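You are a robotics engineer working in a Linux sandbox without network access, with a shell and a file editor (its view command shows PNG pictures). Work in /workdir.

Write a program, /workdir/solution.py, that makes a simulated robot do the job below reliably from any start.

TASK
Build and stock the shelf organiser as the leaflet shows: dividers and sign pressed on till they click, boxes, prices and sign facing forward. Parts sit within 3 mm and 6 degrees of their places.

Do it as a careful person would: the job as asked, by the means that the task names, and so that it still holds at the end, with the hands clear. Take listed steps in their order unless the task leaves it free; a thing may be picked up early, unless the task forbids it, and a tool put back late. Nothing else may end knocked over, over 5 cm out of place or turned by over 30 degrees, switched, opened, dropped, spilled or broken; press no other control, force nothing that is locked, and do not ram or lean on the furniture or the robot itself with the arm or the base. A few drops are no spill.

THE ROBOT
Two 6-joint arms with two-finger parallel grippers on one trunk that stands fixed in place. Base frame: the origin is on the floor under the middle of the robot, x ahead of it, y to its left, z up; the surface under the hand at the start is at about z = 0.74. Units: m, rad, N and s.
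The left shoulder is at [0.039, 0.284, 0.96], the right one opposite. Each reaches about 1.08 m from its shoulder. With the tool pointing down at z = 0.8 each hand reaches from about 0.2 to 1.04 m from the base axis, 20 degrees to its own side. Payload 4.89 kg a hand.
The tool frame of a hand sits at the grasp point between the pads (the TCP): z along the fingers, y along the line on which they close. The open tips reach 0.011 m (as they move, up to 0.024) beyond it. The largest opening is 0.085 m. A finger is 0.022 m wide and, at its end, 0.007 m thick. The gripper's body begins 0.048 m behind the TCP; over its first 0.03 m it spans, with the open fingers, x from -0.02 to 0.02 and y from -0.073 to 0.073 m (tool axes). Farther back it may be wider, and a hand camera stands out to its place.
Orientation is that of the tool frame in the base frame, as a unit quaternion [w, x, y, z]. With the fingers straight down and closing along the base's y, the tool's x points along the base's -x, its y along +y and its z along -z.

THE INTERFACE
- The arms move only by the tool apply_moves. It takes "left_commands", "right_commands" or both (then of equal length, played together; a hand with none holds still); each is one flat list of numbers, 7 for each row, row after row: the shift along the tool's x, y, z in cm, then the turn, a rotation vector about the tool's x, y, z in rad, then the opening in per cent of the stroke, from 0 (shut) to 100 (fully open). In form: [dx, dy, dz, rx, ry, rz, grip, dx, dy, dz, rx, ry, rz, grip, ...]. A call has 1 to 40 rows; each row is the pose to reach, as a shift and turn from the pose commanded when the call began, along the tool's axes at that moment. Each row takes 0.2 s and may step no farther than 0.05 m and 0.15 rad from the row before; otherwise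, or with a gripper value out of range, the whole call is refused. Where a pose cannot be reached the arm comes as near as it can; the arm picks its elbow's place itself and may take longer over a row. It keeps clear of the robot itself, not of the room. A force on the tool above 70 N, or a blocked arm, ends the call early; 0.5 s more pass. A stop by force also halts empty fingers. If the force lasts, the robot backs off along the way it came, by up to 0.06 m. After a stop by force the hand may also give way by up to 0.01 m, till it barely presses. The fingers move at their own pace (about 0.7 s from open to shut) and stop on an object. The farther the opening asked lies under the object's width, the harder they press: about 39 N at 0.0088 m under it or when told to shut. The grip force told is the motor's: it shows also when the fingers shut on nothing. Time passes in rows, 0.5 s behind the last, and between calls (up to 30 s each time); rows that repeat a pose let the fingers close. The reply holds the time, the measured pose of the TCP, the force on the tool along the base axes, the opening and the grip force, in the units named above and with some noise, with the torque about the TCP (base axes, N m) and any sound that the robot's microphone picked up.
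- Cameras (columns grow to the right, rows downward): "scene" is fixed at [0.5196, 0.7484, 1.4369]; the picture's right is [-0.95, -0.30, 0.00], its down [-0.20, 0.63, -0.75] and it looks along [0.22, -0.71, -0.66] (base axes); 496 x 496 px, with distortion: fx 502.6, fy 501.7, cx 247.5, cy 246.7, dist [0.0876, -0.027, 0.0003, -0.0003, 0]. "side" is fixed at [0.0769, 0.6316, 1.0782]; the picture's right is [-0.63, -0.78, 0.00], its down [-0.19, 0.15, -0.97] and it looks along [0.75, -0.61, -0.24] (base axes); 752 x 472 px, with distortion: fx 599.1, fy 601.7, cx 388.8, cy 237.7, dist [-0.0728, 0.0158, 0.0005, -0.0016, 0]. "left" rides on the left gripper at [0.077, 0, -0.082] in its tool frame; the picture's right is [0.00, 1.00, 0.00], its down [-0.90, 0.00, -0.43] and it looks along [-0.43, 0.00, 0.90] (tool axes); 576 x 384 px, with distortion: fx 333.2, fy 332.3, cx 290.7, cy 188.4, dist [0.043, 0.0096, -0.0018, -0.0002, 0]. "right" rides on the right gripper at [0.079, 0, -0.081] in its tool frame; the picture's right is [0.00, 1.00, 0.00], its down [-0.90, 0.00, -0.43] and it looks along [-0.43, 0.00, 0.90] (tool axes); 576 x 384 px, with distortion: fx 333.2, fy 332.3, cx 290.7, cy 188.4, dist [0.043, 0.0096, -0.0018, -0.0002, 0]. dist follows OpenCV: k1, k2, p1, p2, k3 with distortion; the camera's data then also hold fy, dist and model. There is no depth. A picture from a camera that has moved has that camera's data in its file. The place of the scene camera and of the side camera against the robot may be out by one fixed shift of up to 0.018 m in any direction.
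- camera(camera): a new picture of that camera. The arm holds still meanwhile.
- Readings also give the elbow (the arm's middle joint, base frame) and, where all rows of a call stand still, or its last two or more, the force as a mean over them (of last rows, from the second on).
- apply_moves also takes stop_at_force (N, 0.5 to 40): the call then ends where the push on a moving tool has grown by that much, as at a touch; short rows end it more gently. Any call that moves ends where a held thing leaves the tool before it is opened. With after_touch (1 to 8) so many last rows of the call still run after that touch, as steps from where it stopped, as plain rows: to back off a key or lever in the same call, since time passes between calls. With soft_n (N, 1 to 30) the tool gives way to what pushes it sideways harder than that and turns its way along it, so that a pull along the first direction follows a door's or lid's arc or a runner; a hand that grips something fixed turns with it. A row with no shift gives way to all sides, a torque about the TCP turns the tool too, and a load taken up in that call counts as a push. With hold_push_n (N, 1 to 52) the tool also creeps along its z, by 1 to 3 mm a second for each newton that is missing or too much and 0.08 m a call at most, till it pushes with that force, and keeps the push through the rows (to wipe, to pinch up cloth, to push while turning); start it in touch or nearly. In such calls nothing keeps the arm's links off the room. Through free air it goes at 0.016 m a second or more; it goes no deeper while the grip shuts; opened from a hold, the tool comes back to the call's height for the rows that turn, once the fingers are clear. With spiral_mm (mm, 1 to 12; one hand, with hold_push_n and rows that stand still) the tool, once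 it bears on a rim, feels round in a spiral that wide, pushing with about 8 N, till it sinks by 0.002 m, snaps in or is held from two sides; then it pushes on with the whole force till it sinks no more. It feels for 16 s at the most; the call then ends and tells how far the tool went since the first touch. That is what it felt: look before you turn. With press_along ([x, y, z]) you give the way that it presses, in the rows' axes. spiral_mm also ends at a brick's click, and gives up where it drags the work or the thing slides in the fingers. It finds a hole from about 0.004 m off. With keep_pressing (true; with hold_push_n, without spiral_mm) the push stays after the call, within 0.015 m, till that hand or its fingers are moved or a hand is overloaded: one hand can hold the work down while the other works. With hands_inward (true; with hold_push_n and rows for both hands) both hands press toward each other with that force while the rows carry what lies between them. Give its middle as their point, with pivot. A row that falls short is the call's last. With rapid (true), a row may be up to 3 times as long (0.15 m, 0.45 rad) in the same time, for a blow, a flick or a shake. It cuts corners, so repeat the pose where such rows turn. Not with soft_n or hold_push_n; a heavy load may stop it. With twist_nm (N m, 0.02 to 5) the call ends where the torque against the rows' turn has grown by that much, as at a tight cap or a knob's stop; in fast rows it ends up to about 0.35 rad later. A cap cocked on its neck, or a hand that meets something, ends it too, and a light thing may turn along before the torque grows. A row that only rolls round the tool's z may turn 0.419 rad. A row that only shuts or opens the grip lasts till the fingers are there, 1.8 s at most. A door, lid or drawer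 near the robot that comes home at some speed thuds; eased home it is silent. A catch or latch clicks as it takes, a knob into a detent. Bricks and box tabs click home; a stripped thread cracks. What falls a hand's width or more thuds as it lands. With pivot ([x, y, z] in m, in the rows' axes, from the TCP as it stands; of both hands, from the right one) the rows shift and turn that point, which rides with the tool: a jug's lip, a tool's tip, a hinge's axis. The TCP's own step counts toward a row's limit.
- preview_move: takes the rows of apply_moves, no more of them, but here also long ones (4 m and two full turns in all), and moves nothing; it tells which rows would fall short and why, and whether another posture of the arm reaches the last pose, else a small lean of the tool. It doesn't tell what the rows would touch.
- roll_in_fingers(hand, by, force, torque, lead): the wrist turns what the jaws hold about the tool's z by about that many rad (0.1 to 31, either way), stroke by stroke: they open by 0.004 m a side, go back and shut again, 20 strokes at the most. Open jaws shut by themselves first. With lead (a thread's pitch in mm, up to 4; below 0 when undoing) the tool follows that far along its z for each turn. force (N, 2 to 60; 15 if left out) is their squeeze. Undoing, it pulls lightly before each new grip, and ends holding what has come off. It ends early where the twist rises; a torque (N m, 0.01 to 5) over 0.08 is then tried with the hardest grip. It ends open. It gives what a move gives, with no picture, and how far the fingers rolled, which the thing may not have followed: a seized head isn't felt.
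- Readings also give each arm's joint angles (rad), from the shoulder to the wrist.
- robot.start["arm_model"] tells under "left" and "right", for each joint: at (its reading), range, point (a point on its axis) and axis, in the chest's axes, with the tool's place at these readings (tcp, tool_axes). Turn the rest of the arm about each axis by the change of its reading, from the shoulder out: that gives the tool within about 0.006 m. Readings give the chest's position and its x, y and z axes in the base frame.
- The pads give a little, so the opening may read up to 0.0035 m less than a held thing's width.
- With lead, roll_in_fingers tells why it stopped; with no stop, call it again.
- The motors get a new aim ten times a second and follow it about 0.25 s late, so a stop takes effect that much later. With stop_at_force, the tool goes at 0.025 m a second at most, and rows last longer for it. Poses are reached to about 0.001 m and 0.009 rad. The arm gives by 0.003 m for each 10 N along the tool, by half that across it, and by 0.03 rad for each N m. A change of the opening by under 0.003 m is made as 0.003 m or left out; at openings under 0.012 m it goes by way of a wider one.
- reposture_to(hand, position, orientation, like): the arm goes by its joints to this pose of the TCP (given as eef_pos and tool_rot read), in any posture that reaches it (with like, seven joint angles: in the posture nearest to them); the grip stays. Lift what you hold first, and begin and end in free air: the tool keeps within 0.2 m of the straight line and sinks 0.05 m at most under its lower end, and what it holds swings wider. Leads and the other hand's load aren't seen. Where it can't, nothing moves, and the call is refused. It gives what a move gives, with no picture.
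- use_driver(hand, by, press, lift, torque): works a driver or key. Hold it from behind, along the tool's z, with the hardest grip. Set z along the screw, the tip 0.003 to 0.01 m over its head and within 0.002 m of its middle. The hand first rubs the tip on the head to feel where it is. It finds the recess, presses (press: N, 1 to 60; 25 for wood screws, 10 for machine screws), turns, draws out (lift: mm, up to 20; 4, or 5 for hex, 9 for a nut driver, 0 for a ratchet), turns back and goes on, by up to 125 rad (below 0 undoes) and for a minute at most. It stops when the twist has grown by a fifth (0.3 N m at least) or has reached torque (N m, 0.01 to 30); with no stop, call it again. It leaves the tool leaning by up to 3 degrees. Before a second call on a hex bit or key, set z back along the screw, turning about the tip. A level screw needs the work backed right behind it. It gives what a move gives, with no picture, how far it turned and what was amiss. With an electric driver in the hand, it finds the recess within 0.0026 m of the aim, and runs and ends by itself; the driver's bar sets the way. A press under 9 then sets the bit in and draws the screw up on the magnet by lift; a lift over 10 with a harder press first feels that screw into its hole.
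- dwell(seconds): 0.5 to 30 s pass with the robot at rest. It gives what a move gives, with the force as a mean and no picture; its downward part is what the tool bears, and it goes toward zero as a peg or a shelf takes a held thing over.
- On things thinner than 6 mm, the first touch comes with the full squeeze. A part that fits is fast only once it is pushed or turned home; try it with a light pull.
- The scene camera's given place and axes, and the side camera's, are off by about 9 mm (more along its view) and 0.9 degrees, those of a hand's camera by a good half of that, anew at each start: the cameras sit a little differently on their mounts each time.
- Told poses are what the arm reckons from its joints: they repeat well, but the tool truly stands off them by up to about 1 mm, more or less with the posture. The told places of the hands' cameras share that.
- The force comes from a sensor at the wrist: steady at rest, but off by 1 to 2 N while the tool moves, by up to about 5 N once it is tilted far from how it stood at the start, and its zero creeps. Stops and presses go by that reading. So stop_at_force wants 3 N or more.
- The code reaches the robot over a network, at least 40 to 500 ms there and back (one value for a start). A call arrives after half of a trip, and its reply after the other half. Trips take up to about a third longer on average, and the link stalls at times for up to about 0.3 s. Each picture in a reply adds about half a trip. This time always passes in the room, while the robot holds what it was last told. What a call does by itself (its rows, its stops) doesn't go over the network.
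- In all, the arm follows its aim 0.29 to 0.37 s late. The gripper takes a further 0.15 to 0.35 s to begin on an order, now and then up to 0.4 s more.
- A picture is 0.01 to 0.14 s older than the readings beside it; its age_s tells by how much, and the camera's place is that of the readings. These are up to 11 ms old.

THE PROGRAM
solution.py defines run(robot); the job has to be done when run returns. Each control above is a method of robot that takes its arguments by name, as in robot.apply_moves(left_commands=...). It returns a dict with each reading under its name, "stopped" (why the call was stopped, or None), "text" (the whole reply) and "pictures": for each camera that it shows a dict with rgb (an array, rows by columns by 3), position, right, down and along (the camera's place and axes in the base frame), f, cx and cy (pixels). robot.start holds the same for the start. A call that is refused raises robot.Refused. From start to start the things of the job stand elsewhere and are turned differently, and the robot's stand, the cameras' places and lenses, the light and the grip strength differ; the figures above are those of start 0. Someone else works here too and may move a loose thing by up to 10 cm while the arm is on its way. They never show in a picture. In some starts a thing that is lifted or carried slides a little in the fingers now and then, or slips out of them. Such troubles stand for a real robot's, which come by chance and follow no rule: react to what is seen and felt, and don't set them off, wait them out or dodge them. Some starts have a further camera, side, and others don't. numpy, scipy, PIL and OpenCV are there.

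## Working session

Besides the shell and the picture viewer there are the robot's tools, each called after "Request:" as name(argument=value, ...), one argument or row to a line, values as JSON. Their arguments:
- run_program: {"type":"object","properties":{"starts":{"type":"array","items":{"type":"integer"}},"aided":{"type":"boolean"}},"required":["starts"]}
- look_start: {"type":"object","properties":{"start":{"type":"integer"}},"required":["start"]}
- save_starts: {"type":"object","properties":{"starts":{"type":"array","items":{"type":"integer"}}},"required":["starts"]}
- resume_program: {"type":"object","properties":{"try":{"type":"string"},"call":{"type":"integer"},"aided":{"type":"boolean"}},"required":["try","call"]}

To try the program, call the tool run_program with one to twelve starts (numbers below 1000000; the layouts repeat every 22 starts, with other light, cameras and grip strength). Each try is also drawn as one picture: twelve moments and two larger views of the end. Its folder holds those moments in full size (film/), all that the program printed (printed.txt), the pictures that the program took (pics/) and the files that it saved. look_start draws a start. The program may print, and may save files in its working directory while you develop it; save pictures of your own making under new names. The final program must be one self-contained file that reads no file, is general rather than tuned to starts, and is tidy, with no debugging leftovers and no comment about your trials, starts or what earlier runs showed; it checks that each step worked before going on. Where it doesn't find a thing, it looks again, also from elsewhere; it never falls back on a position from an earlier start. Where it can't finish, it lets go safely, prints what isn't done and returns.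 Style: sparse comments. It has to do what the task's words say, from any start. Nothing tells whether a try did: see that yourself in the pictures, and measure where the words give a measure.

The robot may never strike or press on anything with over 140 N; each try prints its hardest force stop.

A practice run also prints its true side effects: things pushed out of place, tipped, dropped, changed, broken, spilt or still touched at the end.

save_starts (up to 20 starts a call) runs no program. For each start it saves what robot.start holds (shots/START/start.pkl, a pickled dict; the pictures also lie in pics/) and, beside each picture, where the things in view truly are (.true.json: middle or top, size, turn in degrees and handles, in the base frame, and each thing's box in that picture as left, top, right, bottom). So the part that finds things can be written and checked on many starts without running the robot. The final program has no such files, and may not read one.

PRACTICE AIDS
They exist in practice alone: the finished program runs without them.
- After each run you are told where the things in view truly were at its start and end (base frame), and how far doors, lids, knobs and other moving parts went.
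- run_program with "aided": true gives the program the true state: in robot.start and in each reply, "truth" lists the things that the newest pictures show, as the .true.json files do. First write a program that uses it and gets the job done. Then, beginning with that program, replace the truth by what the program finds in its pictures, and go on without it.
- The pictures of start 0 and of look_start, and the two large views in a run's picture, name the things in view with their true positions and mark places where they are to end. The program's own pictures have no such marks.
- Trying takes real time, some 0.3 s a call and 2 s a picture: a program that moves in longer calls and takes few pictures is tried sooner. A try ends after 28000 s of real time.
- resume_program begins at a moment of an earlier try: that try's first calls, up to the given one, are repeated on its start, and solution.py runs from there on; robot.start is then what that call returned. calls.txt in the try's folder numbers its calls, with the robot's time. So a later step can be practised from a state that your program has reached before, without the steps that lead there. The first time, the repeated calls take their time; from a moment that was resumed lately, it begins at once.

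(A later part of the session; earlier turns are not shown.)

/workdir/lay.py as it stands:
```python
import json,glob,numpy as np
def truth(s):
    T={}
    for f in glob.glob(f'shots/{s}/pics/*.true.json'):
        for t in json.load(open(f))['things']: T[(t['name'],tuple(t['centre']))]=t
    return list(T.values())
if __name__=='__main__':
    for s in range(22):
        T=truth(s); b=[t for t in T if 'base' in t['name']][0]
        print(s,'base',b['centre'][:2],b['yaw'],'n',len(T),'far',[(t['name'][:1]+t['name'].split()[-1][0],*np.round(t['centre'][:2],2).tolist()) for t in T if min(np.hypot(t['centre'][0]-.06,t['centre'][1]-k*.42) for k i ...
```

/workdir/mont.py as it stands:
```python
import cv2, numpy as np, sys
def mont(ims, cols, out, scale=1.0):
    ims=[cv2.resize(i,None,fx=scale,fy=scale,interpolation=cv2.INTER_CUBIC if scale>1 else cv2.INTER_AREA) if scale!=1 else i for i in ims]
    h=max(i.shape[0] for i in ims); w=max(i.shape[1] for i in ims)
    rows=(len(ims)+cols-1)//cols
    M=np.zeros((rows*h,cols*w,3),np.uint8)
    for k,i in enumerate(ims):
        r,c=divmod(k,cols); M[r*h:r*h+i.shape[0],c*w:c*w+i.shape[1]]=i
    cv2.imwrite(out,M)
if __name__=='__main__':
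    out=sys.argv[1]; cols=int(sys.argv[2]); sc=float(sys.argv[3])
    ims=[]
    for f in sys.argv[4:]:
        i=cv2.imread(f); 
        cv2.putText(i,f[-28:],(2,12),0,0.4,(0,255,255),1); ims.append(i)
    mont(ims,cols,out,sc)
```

Request:
run_program(
  starts=[48,49,50,51,52,53,54,55,56,57,58,59],
)

```text
start 48: the program ran to its end; ended at 2019 s after 821 calls; force stops 0; side effects: none; picture: runs/028_start48/film.png
truly, at the start (base frame, m): shelf organiser base middle [0.897, 0.042, 0.75], turned -115.0 degrees; clear front stop middle [0.694, 0.409, 0.776], turned -98.0 degrees; clear front stop middle [0.739, 0.403, 0.776], turned -98.0 degrees; clear front stop middle [0.784, 0.397, 0.776], turned -98.0 degrees; grey back stop middle [0.683, 0.305, 0.786], turned -98.0 degrees; grey back stop middle [0.727, 0.299, 0.786], turned -98.0 degrees; grey back stop middle [0.772, 0.293, 0.786], turned -98.0 degrees; pink rose mask box middle [0.685, -0.03, 0.8], turned 179.0 degrees; pink rose mask box middle [0.715, -0.489, 0.8], turned 9.0 degrees; pink price clip middle [0.695, -0.274, 0.758], turned -39.0 degrees; teal sea spray box middle [0.763, -0.371, 0.8], turned 17.0 degrees; teal sea spray box middle [0.657, 0.093, 0.8], turned 95.0 degrees; teal price clip middle [0.939, -0.41, 0.758], turned -138.0 degrees; orange ginger tonic box middle [0.696, -0.186, 0.8], turned -85.0 degrees; orange ginger tonic box middle [0.823, -0.236, 0.8], turned -135.0 degrees; orange price clip middle [0.702, -0.11, 0.758], turned -53.0 degrees
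truly, at the end (base frame, m): shelf organiser base middle [0.806, 0.044, 0.75], turned -120.0 degrees; clear front stop middle [0.7, 0.008, 0.784], turned -120.0 degrees; clear front stop middle [0.742, 0.081, 0.784], turned -120.0 degrees; clear front stop middle [0.785, 0.155, 0.784], turned -120.0 degrees; grey back stop middle [0.797, -0.048, 0.794], turned -120.0 degrees; grey back stop middle [0.839, 0.025, 0.794], turned -120.0 degrees; grey back stop middle [0.882, 0.098, 0.794], turned -120.0 degrees; pink rose mask box middle [0.856, 0.112, 0.812], turned -120.0 degrees; pink rose mask box middle [0.815, 0.137, 0.812], turned -120.0 degrees; pink price clip middle [0.785, 0.155, 0.808], turned -120.0 degrees; teal sea spray box middle [0.771, 0.063, 0.812], turned -120.0 degrees; teal sea spray box middle [0.814, 0.039, 0.812], turned -120.0 degrees; teal price clip middle [0.742, 0.081, 0.808], turned -120.0 degrees; orange ginger tonic box middle [0.771, -0.034, 0.812], turned -120.0 degrees; orange ginger tonic box middle [0.728, -0.009, 0.812], turned -120.0 degrees; orange price clip middle [0.7, 0.007, 0.808], turned -120.0 degrees
the pink box is not where it was; trying again
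The organiser is built and stocked.
cpu 138 calls 821 views 174 t 2018.6

start 49: the program ran to its end; ended at 1537 s after 792 calls; force stops 0; side effects: none; picture: runs/028_start49/film.png
truly, at the start (base frame, m): shelf organiser base middle [0.821, 0.114, 0.75], turned 179.0 degrees; clear front stop middle [0.679, 0.463, 0.776], turned -100.0 degrees; clear front stop middle [0.724, 0.455, 0.776], turned -100.0 degrees; clear front stop middle [0.768, 0.447, 0.776], turned -100.0 degrees; grey back stop middle [0.663, 0.36, 0.786], turned -100.0 degrees; grey back stop middle [0.708, 0.352, 0.786], turned -100.0 degrees; grey back stop middle [0.752, 0.344, 0.786], turned -100.0 degrees; pink rose mask box middle [0.882, -0.086, 0.8], turned -30.0 degrees; pink rose mask box middle [0.663, -0.333, 0.8], turned -64.0 degrees; pink price clip middle [0.703, -0.078, 0.758], turned -40.0 degrees; teal sea spray box middle [1.016, -0.285, 0.8], turned -4.0 degrees; teal sea spray box middle [0.999, -0.047, 0.8], turned -113.0 degrees; teal price clip middle [0.766, -0.113, 0.758], turned -74.0 degrees; orange ginger tonic box middle [0.836, -0.192, 0.8], turned -122.0 degrees; orange ginger tonic box middle [0.748, -0.241, 0.8], turned 129.0 degrees; orange price clip middle [0.772, -0.472, 0.758], turned 46.0 degrees
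truly, at the end (base frame, m): shelf organiser base middle [0.795, 0.113, 0.75], turned 178.0 degrees; clear front stop middle [0.713, 0.19, 0.784], turned 178.0 degrees; clear front stop middle [0.798, 0.187, 0.784], turned 178.0 degrees; clear front stop middle [0.883, 0.184, 0.784], turned 178.0 degrees; grey back stop middle [0.709, 0.078, 0.794], turned 178.0 degrees; grey back stop middle [0.794, 0.075, 0.794], turned 179.0 degrees; grey back stop middle [0.879, 0.072, 0.794], turned 178.0 degrees; pink rose mask box middle [0.879, 0.101, 0.812], turned 178.0 degrees; pink rose mask box middle [0.881, 0.15, 0.812], turned 178.0 degrees; pink price clip middle [0.883, 0.184, 0.808], turned 178.0 degrees; teal sea spray box middle [0.796, 0.154, 0.812], turned 178.0 degrees; teal sea spray box middle [0.794, 0.104, 0.812], turned 178.0 degrees; teal price clip middle [0.798, 0.187, 0.808], turned 178.0 degrees; orange ginger tonic box middle [0.71, 0.107, 0.812], turned 179.0 degrees; orange ginger tonic box middle [0.711, 0.156, 0.812], turned 178.0 degrees; orange price clip middle [0.713, 0.19, 0.808], turned 178.0 degrees
The organiser is built and stocked.
cpu 71 calls 792 views 163 t 1537.2

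start 50: the program ran to its end; ended at 1682 s after 868 calls; force stops 0; side effects: none; picture: runs/028_start50/film.png
truly, at the start (base frame, m): shelf organiser base middle [0.878, 0.047, 0.75], turned 21.0 degrees; clear front stop middle [0.706, 0.355, 0.776], turned -90.0 degrees; clear front stop middle [0.751, 0.355, 0.776], turned -90.0 degrees; clear front stop middle [0.796, 0.355, 0.776], turned -90.0 degrees; grey back stop middle [0.707, 0.251, 0.786], turned -90.0 degrees; grey back stop middle [0.752, 0.251, 0.786], turned -90.0 degrees; grey back stop middle [0.797, 0.251, 0.786], turned -90.0 degrees; pink rose mask box middle [0.788, -0.176, 0.8], turned -127.0 degrees; pink rose mask box middle [0.886, -0.462, 0.8], turned 104.0 degrees; pink price clip middle [0.779, -0.278, 0.758], turned -144.0 degrees; teal sea spray box middle [1.028, -0.146, 0.8], turned -90.0 degrees; teal sea spray box middle [0.889, -0.271, 0.8], turned 67.0 degrees; teal price clip middle [0.86, -0.135, 0.758], turned -128.0 degrees; orange ginger tonic box middle [0.684, -0.357, 0.8], turned -141.0 degrees; orange ginger tonic box middle [0.806, -0.458, 0.8], turned -116.0 degrees; orange price clip middle [0.689, -0.14, 0.758], turned 61.0 degrees
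truly, at the end (base frame, m): shelf organiser base middle [0.802, 0.068, 0.75], turned 19.0 degrees; clear front stop middle [0.906, 0.026, 0.784], turned -161.0 degrees; clear front stop middle [0.745, -0.03, 0.784], turned -161.0 degrees; clear front stop middle [0.826, -0.002, 0.784], turned -161.0 degrees; grey back stop middle [0.709, 0.076, 0.794], turned 19.0 degrees; grey back stop middle [0.87, 0.131, 0.794], turned 19.0 degrees; grey back stop middle [0.789, 0.103, 0.794], turned 19.0 degrees; pink rose mask box middle [0.718, 0.048, 0.812], turned 19.0 degrees; pink rose mask box middle [0.735, 0.002, 0.812], turned 19.0 degrees; pink price clip middle [0.744, -0.03, 0.808], turned 19.0 degrees; teal sea spray box middle [0.814, 0.029, 0.812], turned 20.0 degrees; teal sea spray box middle [0.798, 0.076, 0.812], turned 19.0 degrees; teal price clip middle [0.826, -0.002, 0.808], turned 19.0 degrees; orange ginger tonic box middle [0.878, 0.104, 0.812], turned 19.0 degrees; orange ginger tonic box middle [0.895, 0.059, 0.812], turned 19.0 degrees; orange price clip middle [0.906, 0.025, 0.808], turned 19.0 degrees
the orange box is not in its place; trying again
The organiser is built and stocked.
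cpu 68 calls 868 views 182 t 1682.3

start 51: the program ran to its end; ended at 1729 s after 745 calls; force stops 0; side effects: none; picture: runs/028_start51/film.png
truly, at the start (base frame, m): shelf organiser base middle [0.809, 0.084, 0.75], turned -94.0 degrees; clear front stop middle [0.716, 0.42, 0.776], turned -96.0 degrees; clear front stop middle [0.761, 0.415, 0.776], turned -96.0 degrees; clear front stop middle [0.805, 0.41, 0.776], turned -96.0 degrees; grey back stop middle [0.706, 0.316, 0.786], turned -96.0 degrees; grey back stop middle [0.751, 0.311, 0.786], turned -96.0 degrees; grey back stop middle [0.796, 0.306, 0.786], turned -96.0 degrees; pink rose mask box middle [1.001, 0.062, 0.8], turned -10.0 degrees; pink rose mask box middle [0.83, -0.505, 0.8], turned 120.0 degrees; pink price clip middle [0.645, -0.037, 0.758], turned 72.0 degrees; teal sea spray box middle [0.817, -0.34, 0.8], turned -123.0 degrees; teal sea spray box middle [0.755, -0.157, 0.8], turned -171.0 degrees; teal price clip middle [0.678, -0.426, 0.758], turned -7.0 degrees; orange ginger tonic box middle [0.727, -0.239, 0.8], turned 80.0 degrees; orange ginger tonic box middle [0.969, -0.041, 0.8], turned -39.0 degrees; orange price clip middle [0.661, -0.177, 0.758], turned -98.0 degrees
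truly, at the end (base frame, m): shelf organiser base middle [0.81, 0.084, 0.75], turned -94.0 degrees; clear front stop middle [0.729, 0.005, 0.784], turned 86.0 degrees; clear front stop middle [0.742, 0.175, 0.784], turned 86.0 degrees; clear front stop middle [0.736, 0.089, 0.784], turned 86.0 degrees; grey back stop middle [0.841, -0.003, 0.794], turned 85.0 degrees; grey back stop middle [0.848, 0.081, 0.794], turned 86.0 degrees; grey back stop middle [0.854, 0.166, 0.794], turned 86.0 degrees; pink rose mask box middle [0.826, 0.168, 0.812], turned -94.0 degrees; pink rose mask box middle [0.776, 0.171, 0.812], turned -94.0 degrees; pink price clip middle [0.743, 0.175, 0.808], turned -94.0 degrees; teal sea spray box middle [0.77, 0.087, 0.812], turned -94.0 degrees; teal sea spray box middle [0.818, 0.084, 0.812], turned -94.0 degrees; teal price clip middle [0.736, 0.089, 0.808], turned -94.0 degrees; orange ginger tonic box middle [0.763, 0.002, 0.812], turned -95.0 degrees; orange ginger tonic box middle [0.812, 0.0, 0.812], turned -94.0 degrees; orange price clip middle [0.729, 0.005, 0.808], turned -94.0 degrees
The organiser is built and stocked.
cpu 72 calls 745 views 150 t 1729.0

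start 52: the program ran to its end; ended at 1600 s after 821 calls; force stops 0; side effects: none; picture: runs/028_start52/film.png
truly, at the start (base frame, m): shelf organiser base middle [0.88, 0.01, 0.75], turned 174.0 degrees; clear front stop middle [0.735, 0.294, 0.776], turned -85.0 degrees; clear front stop middle [0.78, 0.298, 0.776], turned -85.0 degrees; clear front stop middle [0.825, 0.302, 0.776], turned -85.0 degrees; grey back stop middle [0.747, 0.19, 0.786], turned -85.0 degrees; grey back stop middle [0.792, 0.194, 0.786], turned -85.0 degrees; grey back stop middle [0.836, 0.199, 0.786], turned -85.0 degrees; pink rose mask box middle [0.851, -0.246, 0.8], turned 22.0 degrees; pink rose mask box middle [0.873, -0.37, 0.8], turned -42.0 degrees; pink price clip middle [0.789, -0.513, 0.758], turned -158.0 degrees; teal sea spray box middle [0.675, -0.39, 0.8], turned -55.0 degrees; teal sea spray box middle [0.707, -0.252, 0.8], turned -9.0 degrees; teal price clip middle [0.68, -0.089, 0.758], turned 16.0 degrees; orange ginger tonic box middle [1.083, -0.421, 0.8], turned -120.0 degrees; orange ginger tonic box middle [0.693, -0.535, 0.8], turned -69.0 degrees; orange price clip middle [0.742, -0.329, 0.758], turned -75.0 degrees
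truly, at the end (base frame, m): shelf organiser base middle [0.762, 0.026, 0.75], turned 174.0 degrees; clear front stop middle [0.771, 0.099, 0.784], turned -6.0 degrees; clear front stop middle [0.686, 0.109, 0.784], turned -6.0 degrees; clear front stop middle [0.855, 0.09, 0.784], turned -6.0 degrees; grey back stop middle [0.758, -0.012, 0.794], turned -6.0 degrees; grey back stop middle [0.674, -0.002, 0.794], turned -6.0 degrees; grey back stop middle [0.843, -0.021, 0.794], turned -6.0 degrees; pink rose mask box middle [0.846, 0.007, 0.812], turned 174.0 degrees; pink rose mask box middle [0.851, 0.058, 0.812], turned 174.0 degrees; pink price clip middle [0.855, 0.09, 0.808], turned 174.0 degrees; teal sea spray box middle [0.767, 0.066, 0.812], turned 174.0 degrees; teal sea spray box middle [0.763, 0.016, 0.812], turned 174.0 degrees; teal price clip middle [0.771, 0.1, 0.808], turned 174.0 degrees; orange ginger tonic box middle [0.682, 0.076, 0.812], turned 174.0 degrees; orange ginger tonic box middle [0.676, 0.026, 0.812], turned 173.0 degrees; orange price clip middle [0.687, 0.109, 0.808], turned 174.0 degrees
The organiser is built and stocked.
cpu 72 calls 821 views 168 t 1600.2

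start 53: the program ran to its end; ended at 1895 s after 866 calls; force stops 0; side effects: none; picture: runs/028_start53/film.png
truly, at the start (base frame, m): shelf organiser base middle [0.878, -0.111, 0.75], turned -9.0 degrees; clear front stop middle [0.662, 0.335, 0.776], turned -94.0 degrees; clear front stop middle [0.707, 0.332, 0.776], turned -94.0 degrees; clear front stop middle [0.752, 0.329, 0.776], turned -94.0 degrees; grey back stop middle [0.657, 0.231, 0.786], turned -94.0 degrees; grey back stop middle [0.702, 0.228, 0.786], turned -94.0 degrees; grey back stop middle [0.747, 0.225, 0.786], turned -94.0 degrees; pink rose mask box middle [0.87, -0.28, 0.8], turned -78.0 degrees; pink rose mask box middle [0.758, -0.304, 0.8], turned -12.0 degrees; pink price clip middle [0.685, -0.437, 0.758], turned 141.0 degrees; teal sea spray box middle [0.865, -0.559, 0.8], turned -117.0 degrees; teal sea spray box middle [0.672, -0.269, 0.8], turned -16.0 degrees; teal price clip middle [0.883, -0.348, 0.758], turned -2.0 degrees; orange ginger tonic box middle [0.763, -0.427, 0.8], turned 174.0 degrees; orange ginger tonic box middle [0.654, -0.104, 0.8], turned 109.0 degrees; orange price clip middle [0.892, -0.445, 0.758], turned 121.0 degrees
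truly, at the end (base frame, m): shelf organiser base middle [0.771, -0.066, 0.75], turned -9.0 degrees; clear front stop middle [0.844, -0.153, 0.784], turned 171.0 degrees; clear front stop middle [0.676, -0.126, 0.784], turned 171.0 degrees; clear front stop middle [0.759, -0.14, 0.784], turned 171.0 degrees; grey back stop middle [0.861, -0.042, 0.794], turned 171.0 degrees; grey back stop middle [0.693, -0.015, 0.794], turned -9.0 degrees; grey back stop middle [0.777, -0.029, 0.794], turned -9.0 degrees; pink rose mask box middle [0.681, -0.092, 0.812], turned -9.0 degrees; pink rose mask box middle [0.69, -0.044, 0.812], turned -10.0 degrees; pink price clip middle [0.675, -0.126, 0.808], turned -9.0 degrees; teal sea spray box middle [0.765, -0.106, 0.812], turned -10.0 degrees; teal sea spray box middle [0.773, -0.057, 0.812], turned -9.0 degrees; teal price clip middle [0.76, -0.14, 0.808], turned -9.0 degrees; orange ginger tonic box middle [0.848, -0.12, 0.812], turned -9.0 degrees; orange ginger tonic box middle [0.857, -0.07, 0.812], turned -9.0 degrees; orange price clip middle [0.844, -0.152, 0.808], turned -9.0 degrees
the teal box is not in its place; trying again
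The organiser is built and stocked.
cpu 83 calls 866 views 177 t 1895.3

start 54: the program ran to its end; ended at 1713 s after 850 calls; force stops 0; side effects: none; picture: runs/028_start54/film.png
truly, at the start (base frame, m): shelf organiser base middle [0.826, 0.091, 0.75], turned -89.0 degrees; clear front stop middle [0.671, 0.458, 0.776], turned -92.0 degrees; clear front stop middle [0.716, 0.457, 0.776], turned -92.0 degrees; clear front stop middle [0.761, 0.455, 0.776], turned -92.0 degrees; grey back stop middle [0.669, 0.354, 0.786], turned -92.0 degrees; grey back stop middle [0.714, 0.353, 0.786], turned -92.0 degrees; grey back stop middle [0.759, 0.351, 0.786], turned -92.0 degrees; pink rose mask box middle [1.02, -0.273, 0.8], turned 156.0 degrees; pink rose mask box middle [0.777, -0.297, 0.8], turned 52.0 degrees; pink price clip middle [0.836, -0.499, 0.758], turned 115.0 degrees; teal sea spray box middle [0.807, -0.414, 0.8], turned -130.0 degrees; teal sea spray box middle [1.032, 0.029, 0.8], turned -123.0 degrees; teal price clip middle [0.791, -0.103, 0.758], turned 4.0 degrees; orange ginger tonic box middle [0.67, -0.329, 0.8], turned 167.0 degrees; orange ginger tonic box middle [0.687, -0.116, 0.8], turned -73.0 degrees; orange price clip middle [0.967, -0.472, 0.758], turned 86.0 degrees
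truly, at the end (base frame, m): shelf organiser base middle [0.826, 0.091, 0.75], turned -89.0 degrees; clear front stop middle [0.754, 0.005, 0.784], turned 91.0 degrees; clear front stop middle [0.752, 0.089, 0.784], turned 91.0 degrees; clear front stop middle [0.75, 0.174, 0.784], turned 92.0 degrees; grey back stop middle [0.866, 0.006, 0.794], turned 91.0 degrees; grey back stop middle [0.864, 0.092, 0.794], turned 91.0 degrees; grey back stop middle [0.862, 0.176, 0.794], turned 91.0 degrees; pink rose mask box middle [0.784, 0.175, 0.812], turned -88.0 degrees; pink rose mask box middle [0.834, 0.177, 0.812], turned -89.0 degrees; pink price clip middle [0.75, 0.173, 0.808], turned -88.0 degrees; teal sea spray box middle [0.786, 0.09, 0.812], turned -88.0 degrees; teal sea spray box middle [0.835, 0.089, 0.812], turned -89.0 degrees; teal price clip middle [0.753, 0.089, 0.808], turned -89.0 degrees; orange ginger tonic box middle [0.787, 0.005, 0.812], turned -89.0 degrees; orange ginger tonic box middle [0.837, 0.006, 0.812], turned -89.0 degrees; orange price clip middle [0.754, 0.004, 0.808], turned -89.0 degrees
the divider slipped out of the fingers; trying again
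The organiser is built and stocked.
cpu 80 calls 850 views 173 t 1712.7

start 55: the program ran to its end; ended at 1907 s after 902 calls; force stops 0; side effects: none; picture: runs/028_start55/film.png
truly, at the start (base frame, m): shelf organiser base middle [0.862, 0.117, 0.75], turned -91.0 degrees; clear front stop middle [0.694, 0.443, 0.776], turned -95.0 degrees; clear front stop middle [0.739, 0.439, 0.776], turned -95.0 degrees; clear front stop middle [0.784, 0.435, 0.776], turned -95.0 degrees; grey back stop middle [0.687, 0.339, 0.786], turned -95.0 degrees; grey back stop middle [0.732, 0.336, 0.786], turned -95.0 degrees; grey back stop middle [0.777, 0.332, 0.786], turned -95.0 degrees; pink rose mask box middle [0.714, -0.399, 0.8], turned -61.0 degrees; pink rose mask box middle [0.815, -0.319, 0.8], turned 9.0 degrees; pink price clip middle [0.66, -0.078, 0.758], turned -132.0 degrees; teal sea spray box middle [1.084, -0.19, 0.8], turned 22.0 degrees; teal sea spray box middle [0.676, 0.016, 0.8], turned 79.0 degrees; teal price clip middle [0.844, -0.158, 0.758], turned 18.0 degrees; orange ginger tonic box middle [0.713, -0.228, 0.8], turned -149.0 degrees; orange ginger tonic box middle [0.72, -0.318, 0.8], turned 24.0 degrees; orange price clip middle [0.86, -0.435, 0.758], turned -66.0 degrees
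truly, at the end (base frame, m): shelf organiser base middle [0.818, 0.1, 0.75], turned -91.0 degrees; clear front stop middle [0.742, 0.017, 0.784], turned 89.0 degrees; clear front stop middle [0.744, 0.102, 0.784], turned 89.0 degrees; clear front stop middle [0.746, 0.187, 0.784], turned 89.0 degrees; grey back stop middle [0.854, 0.015, 0.794], turned 89.0 degrees; grey back stop middle [0.855, 0.099, 0.794], turned 89.0 degrees; grey back stop middle [0.858, 0.184, 0.794], turned 89.0 degrees; pink rose mask box middle [0.779, 0.187, 0.812], turned -91.0 degrees; pink rose mask box middle [0.828, 0.186, 0.812], turned -91.0 degrees; pink price clip middle [0.746, 0.186, 0.808], turned -91.0 degrees; teal sea spray box middle [0.778, 0.101, 0.812], turned -92.0 degrees; teal sea spray box middle [0.826, 0.1, 0.812], turned -91.0 degrees; teal price clip middle [0.744, 0.103, 0.808], turned -91.0 degrees; orange ginger tonic box middle [0.826, 0.016, 0.812], turned -91.0 degrees; orange ginger tonic box middle [0.774, 0.017, 0.812], turned -91.0 degrees; orange price clip middle [0.742, 0.017, 0.808], turned -91.0 degrees
the orange box is not in its place; trying again
The organiser is built and stocked.
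cpu 146 calls 902 views 188 t 1906.7

start 56: the program ran to its end; ended at 2007 s after 882 calls; force stops 0; side effects: none; picture: runs/028_start56/film.png
truly, at the start (base frame, m): shelf organiser base middle [0.827, -0.02, 0.75], turned -101.0 degrees; clear front stop middle [0.671, 0.342, 0.776], turned -84.0 degrees; clear front stop middle [0.716, 0.346, 0.776], turned -84.0 degrees; clear front stop middle [0.761, 0.35, 0.776], turned -84.0 degrees; grey back stop middle [0.683, 0.238, 0.786], turned -84.0 degrees; grey back stop middle [0.728, 0.243, 0.786], turned -84.0 degrees; grey back stop middle [0.773, 0.247, 0.786], turned -84.0 degrees; pink rose mask box middle [1.003, -0.058, 0.8], turned -90.0 degrees; pink rose mask box middle [0.687, -0.355, 0.8], turned -99.0 degrees; pink price clip middle [0.713, -0.548, 0.758], turned -160.0 degrees; teal sea spray box middle [0.95, -0.492, 0.8], turned 9.0 degrees; teal sea spray box middle [0.857, -0.231, 0.8], turned 85.0 degrees; teal price clip middle [0.659, -0.155, 0.758], turned -146.0 degrees; orange ginger tonic box middle [0.793, -0.377, 0.8], turned 3.0 degrees; orange ginger tonic box middle [0.854, -0.508, 0.8], turned -119.0 degrees; orange price clip middle [0.777, -0.275, 0.758], turned -15.0 degrees
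truly, at the end (base frame, m): shelf organiser base middle [0.827, -0.02, 0.75], turned -101.0 degrees; clear front stop middle [0.737, -0.089, 0.784], turned -101.0 degrees; clear front stop middle [0.754, -0.006, 0.784], turned -102.0 degrees; clear front stop middle [0.77, 0.077, 0.784], turned -101.0 degrees; grey back stop middle [0.847, -0.11, 0.794], turned -101.0 degrees; grey back stop middle [0.864, -0.028, 0.794], turned -101.0 degrees; grey back stop middle [0.881, 0.055, 0.794], turned 79.0 degrees; pink rose mask box middle [0.852, 0.061, 0.812], turned -102.0 degrees; pink rose mask box middle [0.803, 0.07, 0.812], turned -102.0 degrees; pink price clip middle [0.77, 0.077, 0.808], turned -101.0 degrees; teal sea spray box middle [0.787, -0.012, 0.812], turned -101.0 degrees; teal sea spray box middle [0.835, -0.022, 0.812], turned -101.0 degrees; teal price clip middle [0.754, -0.006, 0.808], turned -101.0 degrees; orange ginger tonic box middle [0.82, -0.106, 0.812], turned -101.0 degrees; orange ginger tonic box middle [0.77, -0.095, 0.812], turned -102.0 degrees; orange price clip middle [0.737, -0.09, 0.808], turned -101.0 degrees
the sign slipped out of the fingers; trying again
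The organiser is built and stocked.
cpu 97 calls 882 views 184 t 2006.9

start 57: the program ran to its end; ended at 1825 s after 935 calls; force stops 0; side effects: none; picture: runs/028_start57/film.png
truly, at the start (base frame, m): shelf organiser base middle [0.888, -0.047, 0.75], turned 97.0 degrees; clear front stop middle [0.675, 0.318, 0.776], turned -91.0 degrees; clear front stop middle [0.72, 0.317, 0.776], turned -91.0 degrees; clear front stop middle [0.765, 0.316, 0.776], turned -91.0 degrees; grey back stop middle [0.674, 0.214, 0.786], turned -91.0 degrees; grey back stop middle [0.719, 0.213, 0.786], turned -91.0 degrees; grey back stop middle [0.764, 0.212, 0.786], turned -91.0 degrees; pink rose mask box middle [0.814, -0.396, 0.8], turned -120.0 degrees; pink rose mask box middle [0.683, -0.415, 0.8], turned -63.0 degrees; pink price clip middle [0.661, -0.267, 0.758], turned 108.0 degrees; teal sea spray box middle [0.91, -0.256, 0.8], turned -81.0 degrees; teal sea spray box middle [0.729, -0.167, 0.8], turned 112.0 degrees; teal price clip middle [0.645, -0.11, 0.758], turned 168.0 degrees; orange ginger tonic box middle [0.708, -0.035, 0.8], turned 80.0 degrees; orange ginger tonic box middle [0.954, -0.446, 0.8], turned 66.0 degrees; orange price clip middle [0.711, -0.516, 0.758], turned 178.0 degrees
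truly, at the end (base frame, m): shelf organiser base middle [0.799, -0.003, 0.75], turned 95.0 degrees; clear front stop middle [0.864, 0.088, 0.784], turned 95.0 degrees; clear front stop middle [0.872, 0.004, 0.784], turned 95.0 degrees; clear front stop middle [0.88, -0.081, 0.784], turned 95.0 degrees; grey back stop middle [0.753, 0.078, 0.794], turned -85.0 degrees; grey back stop middle [0.761, -0.007, 0.794], turned -85.0 degrees; grey back stop middle [0.769, -0.091, 0.794], turned -85.0 degrees; pink rose mask box middle [0.797, -0.087, 0.812], turned 95.0 degrees; pink rose mask box middle [0.846, -0.084, 0.812], turned 95.0 degrees; pink price clip middle [0.88, -0.081, 0.808], turned 95.0 degrees; teal sea spray box middle [0.84, 0.002, 0.812], turned 96.0 degrees; teal sea spray box middle [0.79, -0.004, 0.812], turned 95.0 degrees; teal price clip middle [0.872, 0.003, 0.808], turned 95.0 degrees; orange ginger tonic box middle [0.782, 0.082, 0.812], turned 95.0 degrees; orange ginger tonic box middle [0.83, 0.085, 0.812], turned 95.0 degrees; orange price clip middle [0.864, 0.088, 0.808], turned 95.0 degrees
the teal box is not in its place; trying again
The organiser is built and stocked.
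cpu 62 calls 935 views 190 t 1824.6

start 58: the program ran to its end; ended at 1801 s after 893 calls; force stops 0; side effects: none; picture: runs/028_start58/film.png
truly, at the start (base frame, m): shelf organiser base middle [0.912, 0.011, 0.75], turned 176.0 degrees; clear front stop middle [0.663, 0.286, 0.776], turned -71.0 degrees; clear front stop middle [0.705, 0.3, 0.776], turned -71.0 degrees; clear front stop middle [0.748, 0.315, 0.776], turned -71.0 degrees; grey back stop middle [0.698, 0.188, 0.786], turned -71.0 degrees; grey back stop middle [0.741, 0.203, 0.786], turned -71.0 degrees; grey back stop middle [0.783, 0.217, 0.786], turned -71.0 degrees; pink rose mask box middle [0.945, -0.168, 0.8], turned 123.0 degrees; pink rose mask box middle [0.787, -0.433, 0.8], turned -63.0 degrees; pink price clip middle [0.753, -0.522, 0.758], turned 69.0 degrees; teal sea spray box middle [0.734, -0.251, 0.8], turned 55.0 degrees; teal sea spray box middle [0.681, -0.075, 0.8], turned -89.0 degrees; teal price clip middle [0.779, -0.128, 0.758], turned 144.0 degrees; orange ginger tonic box middle [0.652, -0.204, 0.8], turned -167.0 degrees; orange ginger tonic box middle [0.832, -0.214, 0.8], turned 83.0 degrees; orange price clip middle [0.969, -0.472, 0.758], turned -168.0 degrees
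truly, at the end (base frame, m): shelf organiser base middle [0.767, 0.016, 0.75], turned 174.0 degrees; clear front stop middle [0.69, 0.098, 0.784], turned -6.0 degrees; clear front stop middle [0.775, 0.089, 0.784], turned -6.0 degrees; clear front stop middle [0.859, 0.08, 0.784], turned -6.0 degrees; grey back stop middle [0.763, -0.022, 0.794], turned -6.0 degrees; grey back stop middle [0.679, -0.013, 0.794], turned -6.0 degrees; grey back stop middle [0.847, -0.031, 0.794], turned -6.0 degrees; pink rose mask box middle [0.85, -0.002, 0.812], turned 174.0 degrees; pink rose mask box middle [0.856, 0.048, 0.812], turned 175.0 degrees; pink price clip middle [0.859, 0.08, 0.808], turned 174.0 degrees; teal sea spray box middle [0.772, 0.056, 0.812], turned 174.0 degrees; teal sea spray box middle [0.764, 0.006, 0.812], turned -5.0 degrees; teal price clip middle [0.774, 0.089, 0.808], turned 174.0 degrees; orange ginger tonic box middle [0.682, 0.016, 0.812], turned 174.0 degrees; orange ginger tonic box middle [0.686, 0.065, 0.812], turned 174.0 degrees; orange price clip middle [0.69, 0.098, 0.808], turned 174.0 degrees
The organiser is built and stocked.
cpu 76 calls 893 views 186 t 1801.4

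start 59: the program ran to its end; ended at 1675 s after 838 calls; force stops 0; side effects: none; picture: runs/028_start59/film.png
truly, at the start (base frame, m): shelf organiser base middle [0.859, 0.094, 0.75], turned -98.0 degrees; clear front stop middle [0.665, 0.446, 0.776], turned -96.0 degrees; clear front stop middle [0.709, 0.441, 0.776], turned -96.0 degrees; clear front stop middle [0.754, 0.436, 0.776], turned -96.0 degrees; grey back stop middle [0.655, 0.342, 0.786], turned -96.0 degrees; grey back stop middle [0.7, 0.337, 0.786], turned -96.0 degrees; grey back stop middle [0.745, 0.333, 0.786], turned -96.0 degrees; pink rose mask box middle [0.695, 0.21, 0.8], turned 149.0 degrees; pink rose mask box middle [0.655, -0.01, 0.8], turned 65.0 degrees; pink price clip middle [0.668, -0.391, 0.758], turned 9.0 degrees; teal sea spray box middle [0.771, -0.216, 0.8], turned -128.0 degrees; teal sea spray box middle [1.013, 0.046, 0.8], turned -8.0 degrees; teal price clip middle [0.66, -0.129, 0.758], turned 51.0 degrees; orange ginger tonic box middle [0.827, -0.317, 0.8], turned -179.0 degrees; orange ginger tonic box middle [0.699, -0.325, 0.8], turned 177.0 degrees; orange price clip middle [0.659, 0.074, 0.758], turned 7.0 degrees
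truly, at the end (base frame, m): shelf organiser base middle [0.813, 0.057, 0.75], turned -98.0 degrees; clear front stop middle [0.729, -0.018, 0.784], turned 82.0 degrees; clear front stop middle [0.741, 0.066, 0.784], turned 82.0 degrees; clear front stop middle [0.752, 0.15, 0.784], turned 82.0 degrees; grey back stop middle [0.84, -0.032, 0.794], turned 82.0 degrees; grey back stop middle [0.851, 0.051, 0.794], turned -98.0 degrees; grey back stop middle [0.863, 0.135, 0.794], turned 83.0 degrees; pink rose mask box middle [0.833, 0.14, 0.812], turned -97.0 degrees; pink rose mask box middle [0.785, 0.146, 0.812], turned -97.0 degrees; pink price clip middle [0.752, 0.151, 0.808], turned -98.0 degrees; teal sea spray box middle [0.773, 0.062, 0.812], turned -98.0 degrees; teal sea spray box middle [0.823, 0.055, 0.812], turned -98.0 degrees; teal price clip middle [0.74, 0.067, 0.808], turned -98.0 degrees; orange ginger tonic box middle [0.81, -0.029, 0.812], turned -97.0 degrees; orange ginger tonic box middle [0.761, -0.022, 0.812], turned -97.0 degrees; orange price clip middle [0.729, -0.018, 0.808], turned -98.0 degrees
The organiser is built and stocked.
cpu 73 calls 838 views 171 t 1675.1
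```

```bash
cd /workdir && grep -n "teal box\|found\|!!.*left\|audit" runs/028_start58/log.txt | cut -c1-260; cat sv.py | head -30
```

```text
2:[48 95s] pull [-160.   20.    0.] ['teal box'] left
3:[48 95s] leg teal box [ 0.681 -0.075  0.8  ] [('l', 'x54', [-0.0, -0.0, 1.0], [0.65, -0.12], 0.0)]
11:[72]   !! None stopped in row 9 (left hand): the held thing left the tool; the commanded pose is now the measured one
13:[85 200s] found v26 v27 v28 base [0.885 0.015 0.746] [0. 0. 1.] 0.91
18:[93]   !! None stopped in row 9 (left hand): the held thing left the tool; the commanded pose is now the measured one
20:[105 251s] found v30 v31 v32 base [0.859 0.016 0.746] [ 0. -0.  1.] 0.92
25:[112]   !! None stopped in row 9 (left hand): the held thing left the tool; the commanded pose is now the measured one
27:[124 296s] found v34 v35 v36 base [0.83  0.015 0.746] [0. 0. 1.] 0.95
32:[131]   !! None stopped in row 10 (left hand): the held thing left the tool; the commanded pose is now the measured one
34:[143 340s] found v38 v39 v40 base [0.803 0.015 0.746] [-0.  0.  1.] 0.95
40:[162 384s] found v42 v43 v44 base [0.778 0.015 0.746] [0. 0. 1.] 0.96
46:[181 427s] found v46 v47 v48 base [0.767 0.015 0.746] [0. 0. 1.] 0.96
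263:[671 1348s] leg teal box [ 0.649 -0.125  0.8  ] [('r', 'x54', [-0.0, -0.0, 1.0], [0.77, 0.01], 0.0)]
272:[698 1397s] done v144 v145 [ 1.4  1.  -0.4][0.  0.  0.2] 0.85 teal box 
289:[737 1478s] done v151 v152 v153 v154 [ 1.2  1.1 -0.6][0.  0.  0.4] 0.82 teal box 
312:[780 1563s] leg teal box [ 0.734 -0.252  0.8  ] [('r', 'x54', [-0.0, -0.0, 1.0], [0.77, 0.05], 0.0)]
321:[807 1612s] done v166 v167 [-1.5 -0.4 -0.4][ 0.   0.  -0.3] 0.89 teal box 
339:[847 1699s] done v173 v174 v175 v176 [ 1.2  1.1 -0.7][-0.   0.   0.3] 0.79 teal box 
340:[847 1699s] done v173 v174 v175 v176 [-1.6 -0.3 -0.4][ 0.  -0.  -0.1] 0.91 teal box 
367:[892 1795s] done v182 v183 v184 v185 [ 1.1  1.1 -0.7][-0.   0.   0.3] 0.75 teal box 
368:[892 1795s] done v182 v183 v184 v185 [-1.6 -0.3 -0.4][ 0.  -0.  -0.1] 0.92 teal box 
"""sv.py run idx cols scale [crop x0,y0,x1,y1] [raw]: green=fit, red=expected"""
from dv import *
W=loadrun(sys.argv[1],eval(sys.argv[2])); sc=float(sys.argv[4]); ims=[]
crop=eval(sys.argv[5]) if len(sys.argv)>5 else None
for k,w in W.items():
    im=cv2.resize(np.uint8((255*(w.image.clip(0,255)/255)**.8)[...,::-1]),None,fx=sc,fy=sc,interpolation=cv2.INTER_CUBIC)
    if 'raw' not in sys.argv:
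      for (tag,p,ref),told in {f[0][0]:f for f in zip(w.fits,w.tolds)}.values():
        w.told=told
        o=solid_of(rest_of(w,p,ref))
        for q,c in(((p.at(ref),(0,0,255)),) if 'ref' in sys.argv else ())+((p,(0,255,0)),):
            for u in Outline(q,w,Solid.join([o,q.solid])).pixels: cv2.circle(im,tuple(np.round((u+.5)*sc-.5).astype(int)),1 if sc>1.2 else 0,c,-1)
    if crop: im=im[int(crop[1]*sc):int(crop[3]*sc),int(crop[0]*sc):int(crop[2]*sc)].copy()
    cv2.putText(im,f"{k} "+' '.join(f[0] for f in w.fits),(2,16),0,.6,(0,255,255),2); ims.append(im)
mont(ims,int(sys.argv[3]),'tmp/a.png')
```

View /workdir/runs/028_start58/film.png

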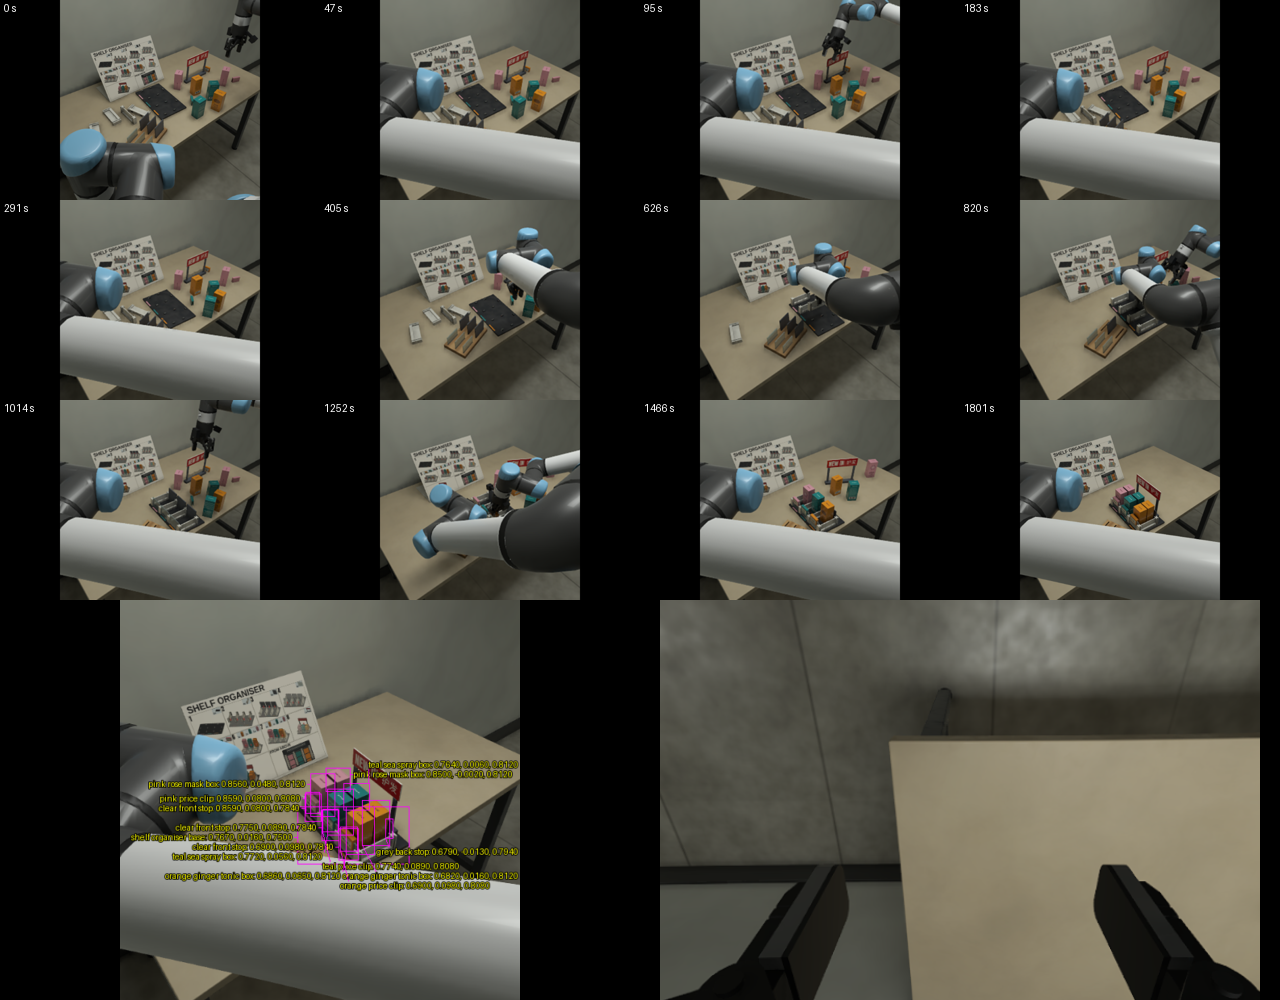

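```bash
cd /workdir && export OMP_NUM_THREADS=1 && cat dv.py; cat t10.py | head -30; sed -n 1,12p runs/028_start58/log.txt | cut -c1-200; sed -n 263,272p runs/028_start58/log.txt | cut -c1-200
```

```text
import glob,pickle,time,sys,types
for f in sorted(glob.glob('src/[a-y]_*.py')): exec(compile(open(f).read(),f,'exec'))
def note(*a): pass
CLEAR=GREY; _pi=Part.__init__
def pi(s,shape,colour,pose=None): _pi(s,shape,GREY if shape in STOPS and colour==WHITE|DARK else colour,pose)
Part.__init__=pi
from mont import mont
from lay import truth
def load(f):
    arms={s:types.SimpleNamespace(side=s,mount=np.eye(4),tint=None) for s in('left','right')}; out=[]
    for v in pickle.load(open(f,'rb')):
        a=arms[v['side']]; a.pose=v['tool']; a.gap=v['gap']; p=dict(v['pic']); p['rgb']=cv2.imdecode(p['png'],1)
        w=View(a,p); w.tag=v['tag']; out.append(w)
    return arms,out
def draw(v,parts,sc=1.5,others=None):
    im=cv2.resize(np.uint8(v.image.clip(0,255)[...,::-1]),None,fx=sc,fy=sc,interpolation=cv2.INTER_CUBIC)
    for p in parts:
        o=Outline(p,v,solid_of(parts) if others is None else others)
        for u in o.pixels: cv2.circle(im,tuple(np.round((u+.5)*sc-.5).astype(int)),1 if sc>2 else 0,(0,255,0),-1)
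    return im
PAL={TAN:(120,170,200),WOOD:(20,80,130),ORANGE:(0,140,255),PINK:(200,130,255),RED:(0,0,255),TEAL:(160,160,0),WHITE:(255,255,255),DARK:(60,0,0)}
def classes(v):
    im=np.full(v.image.shape,110,np.uint8)
    for k,c in PAL.items(): im[v.colours&k>0]=c
    im[v.uncovered(Solid.of([]))==0]//=2
    return im
def yaw(T): return np.degrees(np.arctan2(T[1,0],T[0,0]))
def desc(T,shape): return f"{apply(T,shape.centre).round(4)} yaw {yaw(T):.1f} up {T[2,:3].round(2)}"
SH={s.name:s for s in(BASE,DIVIDER,BACK_STOP,FRONT_STOP,CLIP,BOX,SIGN,RACK,LEAFLET)}
def scene(s):
    arms,V=load(f'runs/009_start{s}/views.pkl'); cal,P,tb=pickle.load(open(f'tmp/parts{s}.pkl','rb'))
    for k,a in arms.items(): a.mount,a.tint=cal[k]
    return arms,V,[Part(SH[n],c,p) for n,c,p in P],Solid(*tb)
def loadrun(d,idx=None):
    raw=pickle.load(open(f'runs/{d}/views.pkl','rb')); out={}
    for k in (range(len(raw)) if idx is None else idx):
        v=raw[k]; st=v['state']; m,t=raw[-1]['state']['arms'][v['side']][:2]
        if st['arms'][v['side']][1] is not None and k>30: m=st['arms'][v['side']][0]
        a=types.SimpleNamespace(side=v['side'],mount=m,tint=t,pose=v['tool'],gap=v['gap']); p=dict(v['pic']); p['rgb']=cv2.imdecode(p['png'],1)
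        w=View(a,p); w.parts=[]
        for n,c,pose,place in st['parts']:
            q=Part(SH[n],c,pose); q.place=place
            if pose is not None: w.parts.append(q)
        w.table=Solid(*st['table']); w.fits=[(f[0],Part(SH[f[1]],f[2],f[3]),f[4]) for f in v.get('fits',[])]; w.tolds=[f[-1] for f in v.get('fits',[])]; w.n=k; out[k]=w
    return out
def rest_of(w,part,ref):
    c=[q for q in w.parts if q.shape is part.shape and q.colour==part.colour]
    me=min(c,key=lambda q:norm(q.middle-part.at(ref).middle)) if c else None
    return [q for q in w.parts if q is not me]
def delta(pose, ref, axes):
    R = axes[:3, :3]
    return f"{(R.T @ (pose[:3,3]-ref[:3,3]) / MM).round(1)}{np.degrees(R.T @ rotvec(pose[:3,:3] @ ref[:3,:3].T)).round(1)}"
np.set_printoptions(suppress=True, precision=4, linewidth=200)
"""state at a view -> job with a kinematic robot"""
from t6 import *
def at_view(run,k):
    raw=pickle.load(open(f'runs/{run}/views.pkl','rb')); st=raw[k]['state']
    job=Job(types.SimpleNamespace(start=None,Refused=KeyError))
    job.parts=[Part(SH[n],GREY if "stop" in n else c,p) for n,c,p,_ in st['parts']]
    for p,(_,_,_,place),(c,last,at,unsure) in zip(job.parts,st['parts'],st['more']):
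        p.carrier,p.trail,p.taken_at,p.unsure=None if c is None else job.parts[c],last if isinstance(last,list) else [last]*(last is not None),at,unsure
        p.place=next((s.place for s in STEPS if place is not None and np.allclose(s.place,place,atol=1e-3)),place)
    job.base=job.parts[0]; job.table=Solid(*st['table'])
    for s,a in job.arms.items(): a.mount,a.tint,a.opening,a.pose=st["arms"][s]; a.gap=a.opening
    return job,job.arms[raw[k]['side']]
if __name__=='__main__':
  for run,k,sh in(('013_start15',81,FRONT_STOP),('013_start12',128,SIGN)):
    job,arm=at_view(run,k); part=min(job.all(sh),key=lambda p:norm(p.middle-arm.pose[:3,3])); arm.held=part; arm.hold=inv(arm.pose)@part.pose; arm.gap=.005
    print(arm.side,arm.pose[:3].round(2),part.middle)
    down=.058 if sh is FRONT_STOP else .018
    tool=shift(0,0,-down)@arm.pose; tools=[arm.pose,tool,tool@shift(0,0,-.06)]
    reserved=Solid.join([body(arm.side,t,STROKE).grown(.03) for t in tools]); o=job.partner(arm)
    target=(part.middle+np.r_[part.middle[:2],TABLE])/2; T=shift(target)@VANTAGES
    s=strain(o.side,T); ok=np.isfinite(s); print('reach',ok.sum())
    for name,fx in(('obst',job.obstacles()),('res',Solid.join([job.obstacles(),reserved]))):
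        r=room(o.side,inverse_kinematics(o.side,T[ok])[0],hand(STROKE),fx); print(name,(r>.019).sum())
    eyes=(T[ok]@CAMERA)[:,:3,3][r>.019]-part.middle; print(np.unique(eyes.round(2),axis=0)[:20].tolist())
    print(_sv if 0 else '', __import__('t6')._sv(job,arm,tools))
[48 95s] difficulty [30.  30.   0.6  0.1 30.   0.6  0.1  1.5  0.2  0.   1.4  0.2  0.  30.   0.6  0.1 30.  30.   0.2  0.6]
[48 95s] pull [-160.   20.    0.] ['teal box'] left
[48 95s] leg teal box [ 0.681 -0.075  0.8  ] [('l', 'x54', [-0.0, -0.0, 1.0], [0.65, -0.12], 0.0)]
[52 129s] seen v22 [ 0.9 -0.3 -0. ][-0.   0.  -0.1] 0.83 
[55 135s] grip 0.0527 0.054
[59 141s] hold v23 [-1.9  0.1  1.2][-0.   0.2 -0. ] 0.90 
[61 144s] down [ 0.2 -0.9 -1.6]
[64 148s] seen v24 [-0.5  0.6 -0. ][-0.   0.   0.5] 0.88 
[68 154s] seen v25 [-0.4 -0.8  0. ][-0. -0. -0.] 0.90 
[71 160s] grip 0.0139 0.014
[72]   !! None stopped in row 9 (left hand): the held thing left the tool; the commanded pose is now the measured one
[72 162s] pulled [-63.    9.   -0.9]
[671 1348s] leg teal box [ 0.649 -0.125  0.8  ] [('r', 'x54', [-0.0, -0.0, 1.0], [0.77, 0.01], 0.0)]
[675 1358s] seen v141 [ 0.1 -0.8 -0. ][-0.  -0.  -0.7] 0.81 
[678 1364s] grip 0.053 0.054
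[685 1379s] base v142 [-2.3  0.5 -0.7] 0.82 0.06 
[685 1379s] base v143 [ 2.  -0.1  0.9] 0.86 0.10 
[685 1379s] hold v142 v143 [1.6 0.4 0.1][0.1 0.2 0.1] 0.78 
[694 1394s] lower False [-0.1 -0.3  0.9]
[698 1397s] base v144 [ 0.1 -0.1  0.2] 0.80 0.05 
[698 1397s] base v145 [1.9 0.1 0.7] 0.85 0.10 
[698 1397s] done v144 v145 [ 1.4  1.  -0.4][0.  0.  0.2] 0.85 teal box 
```

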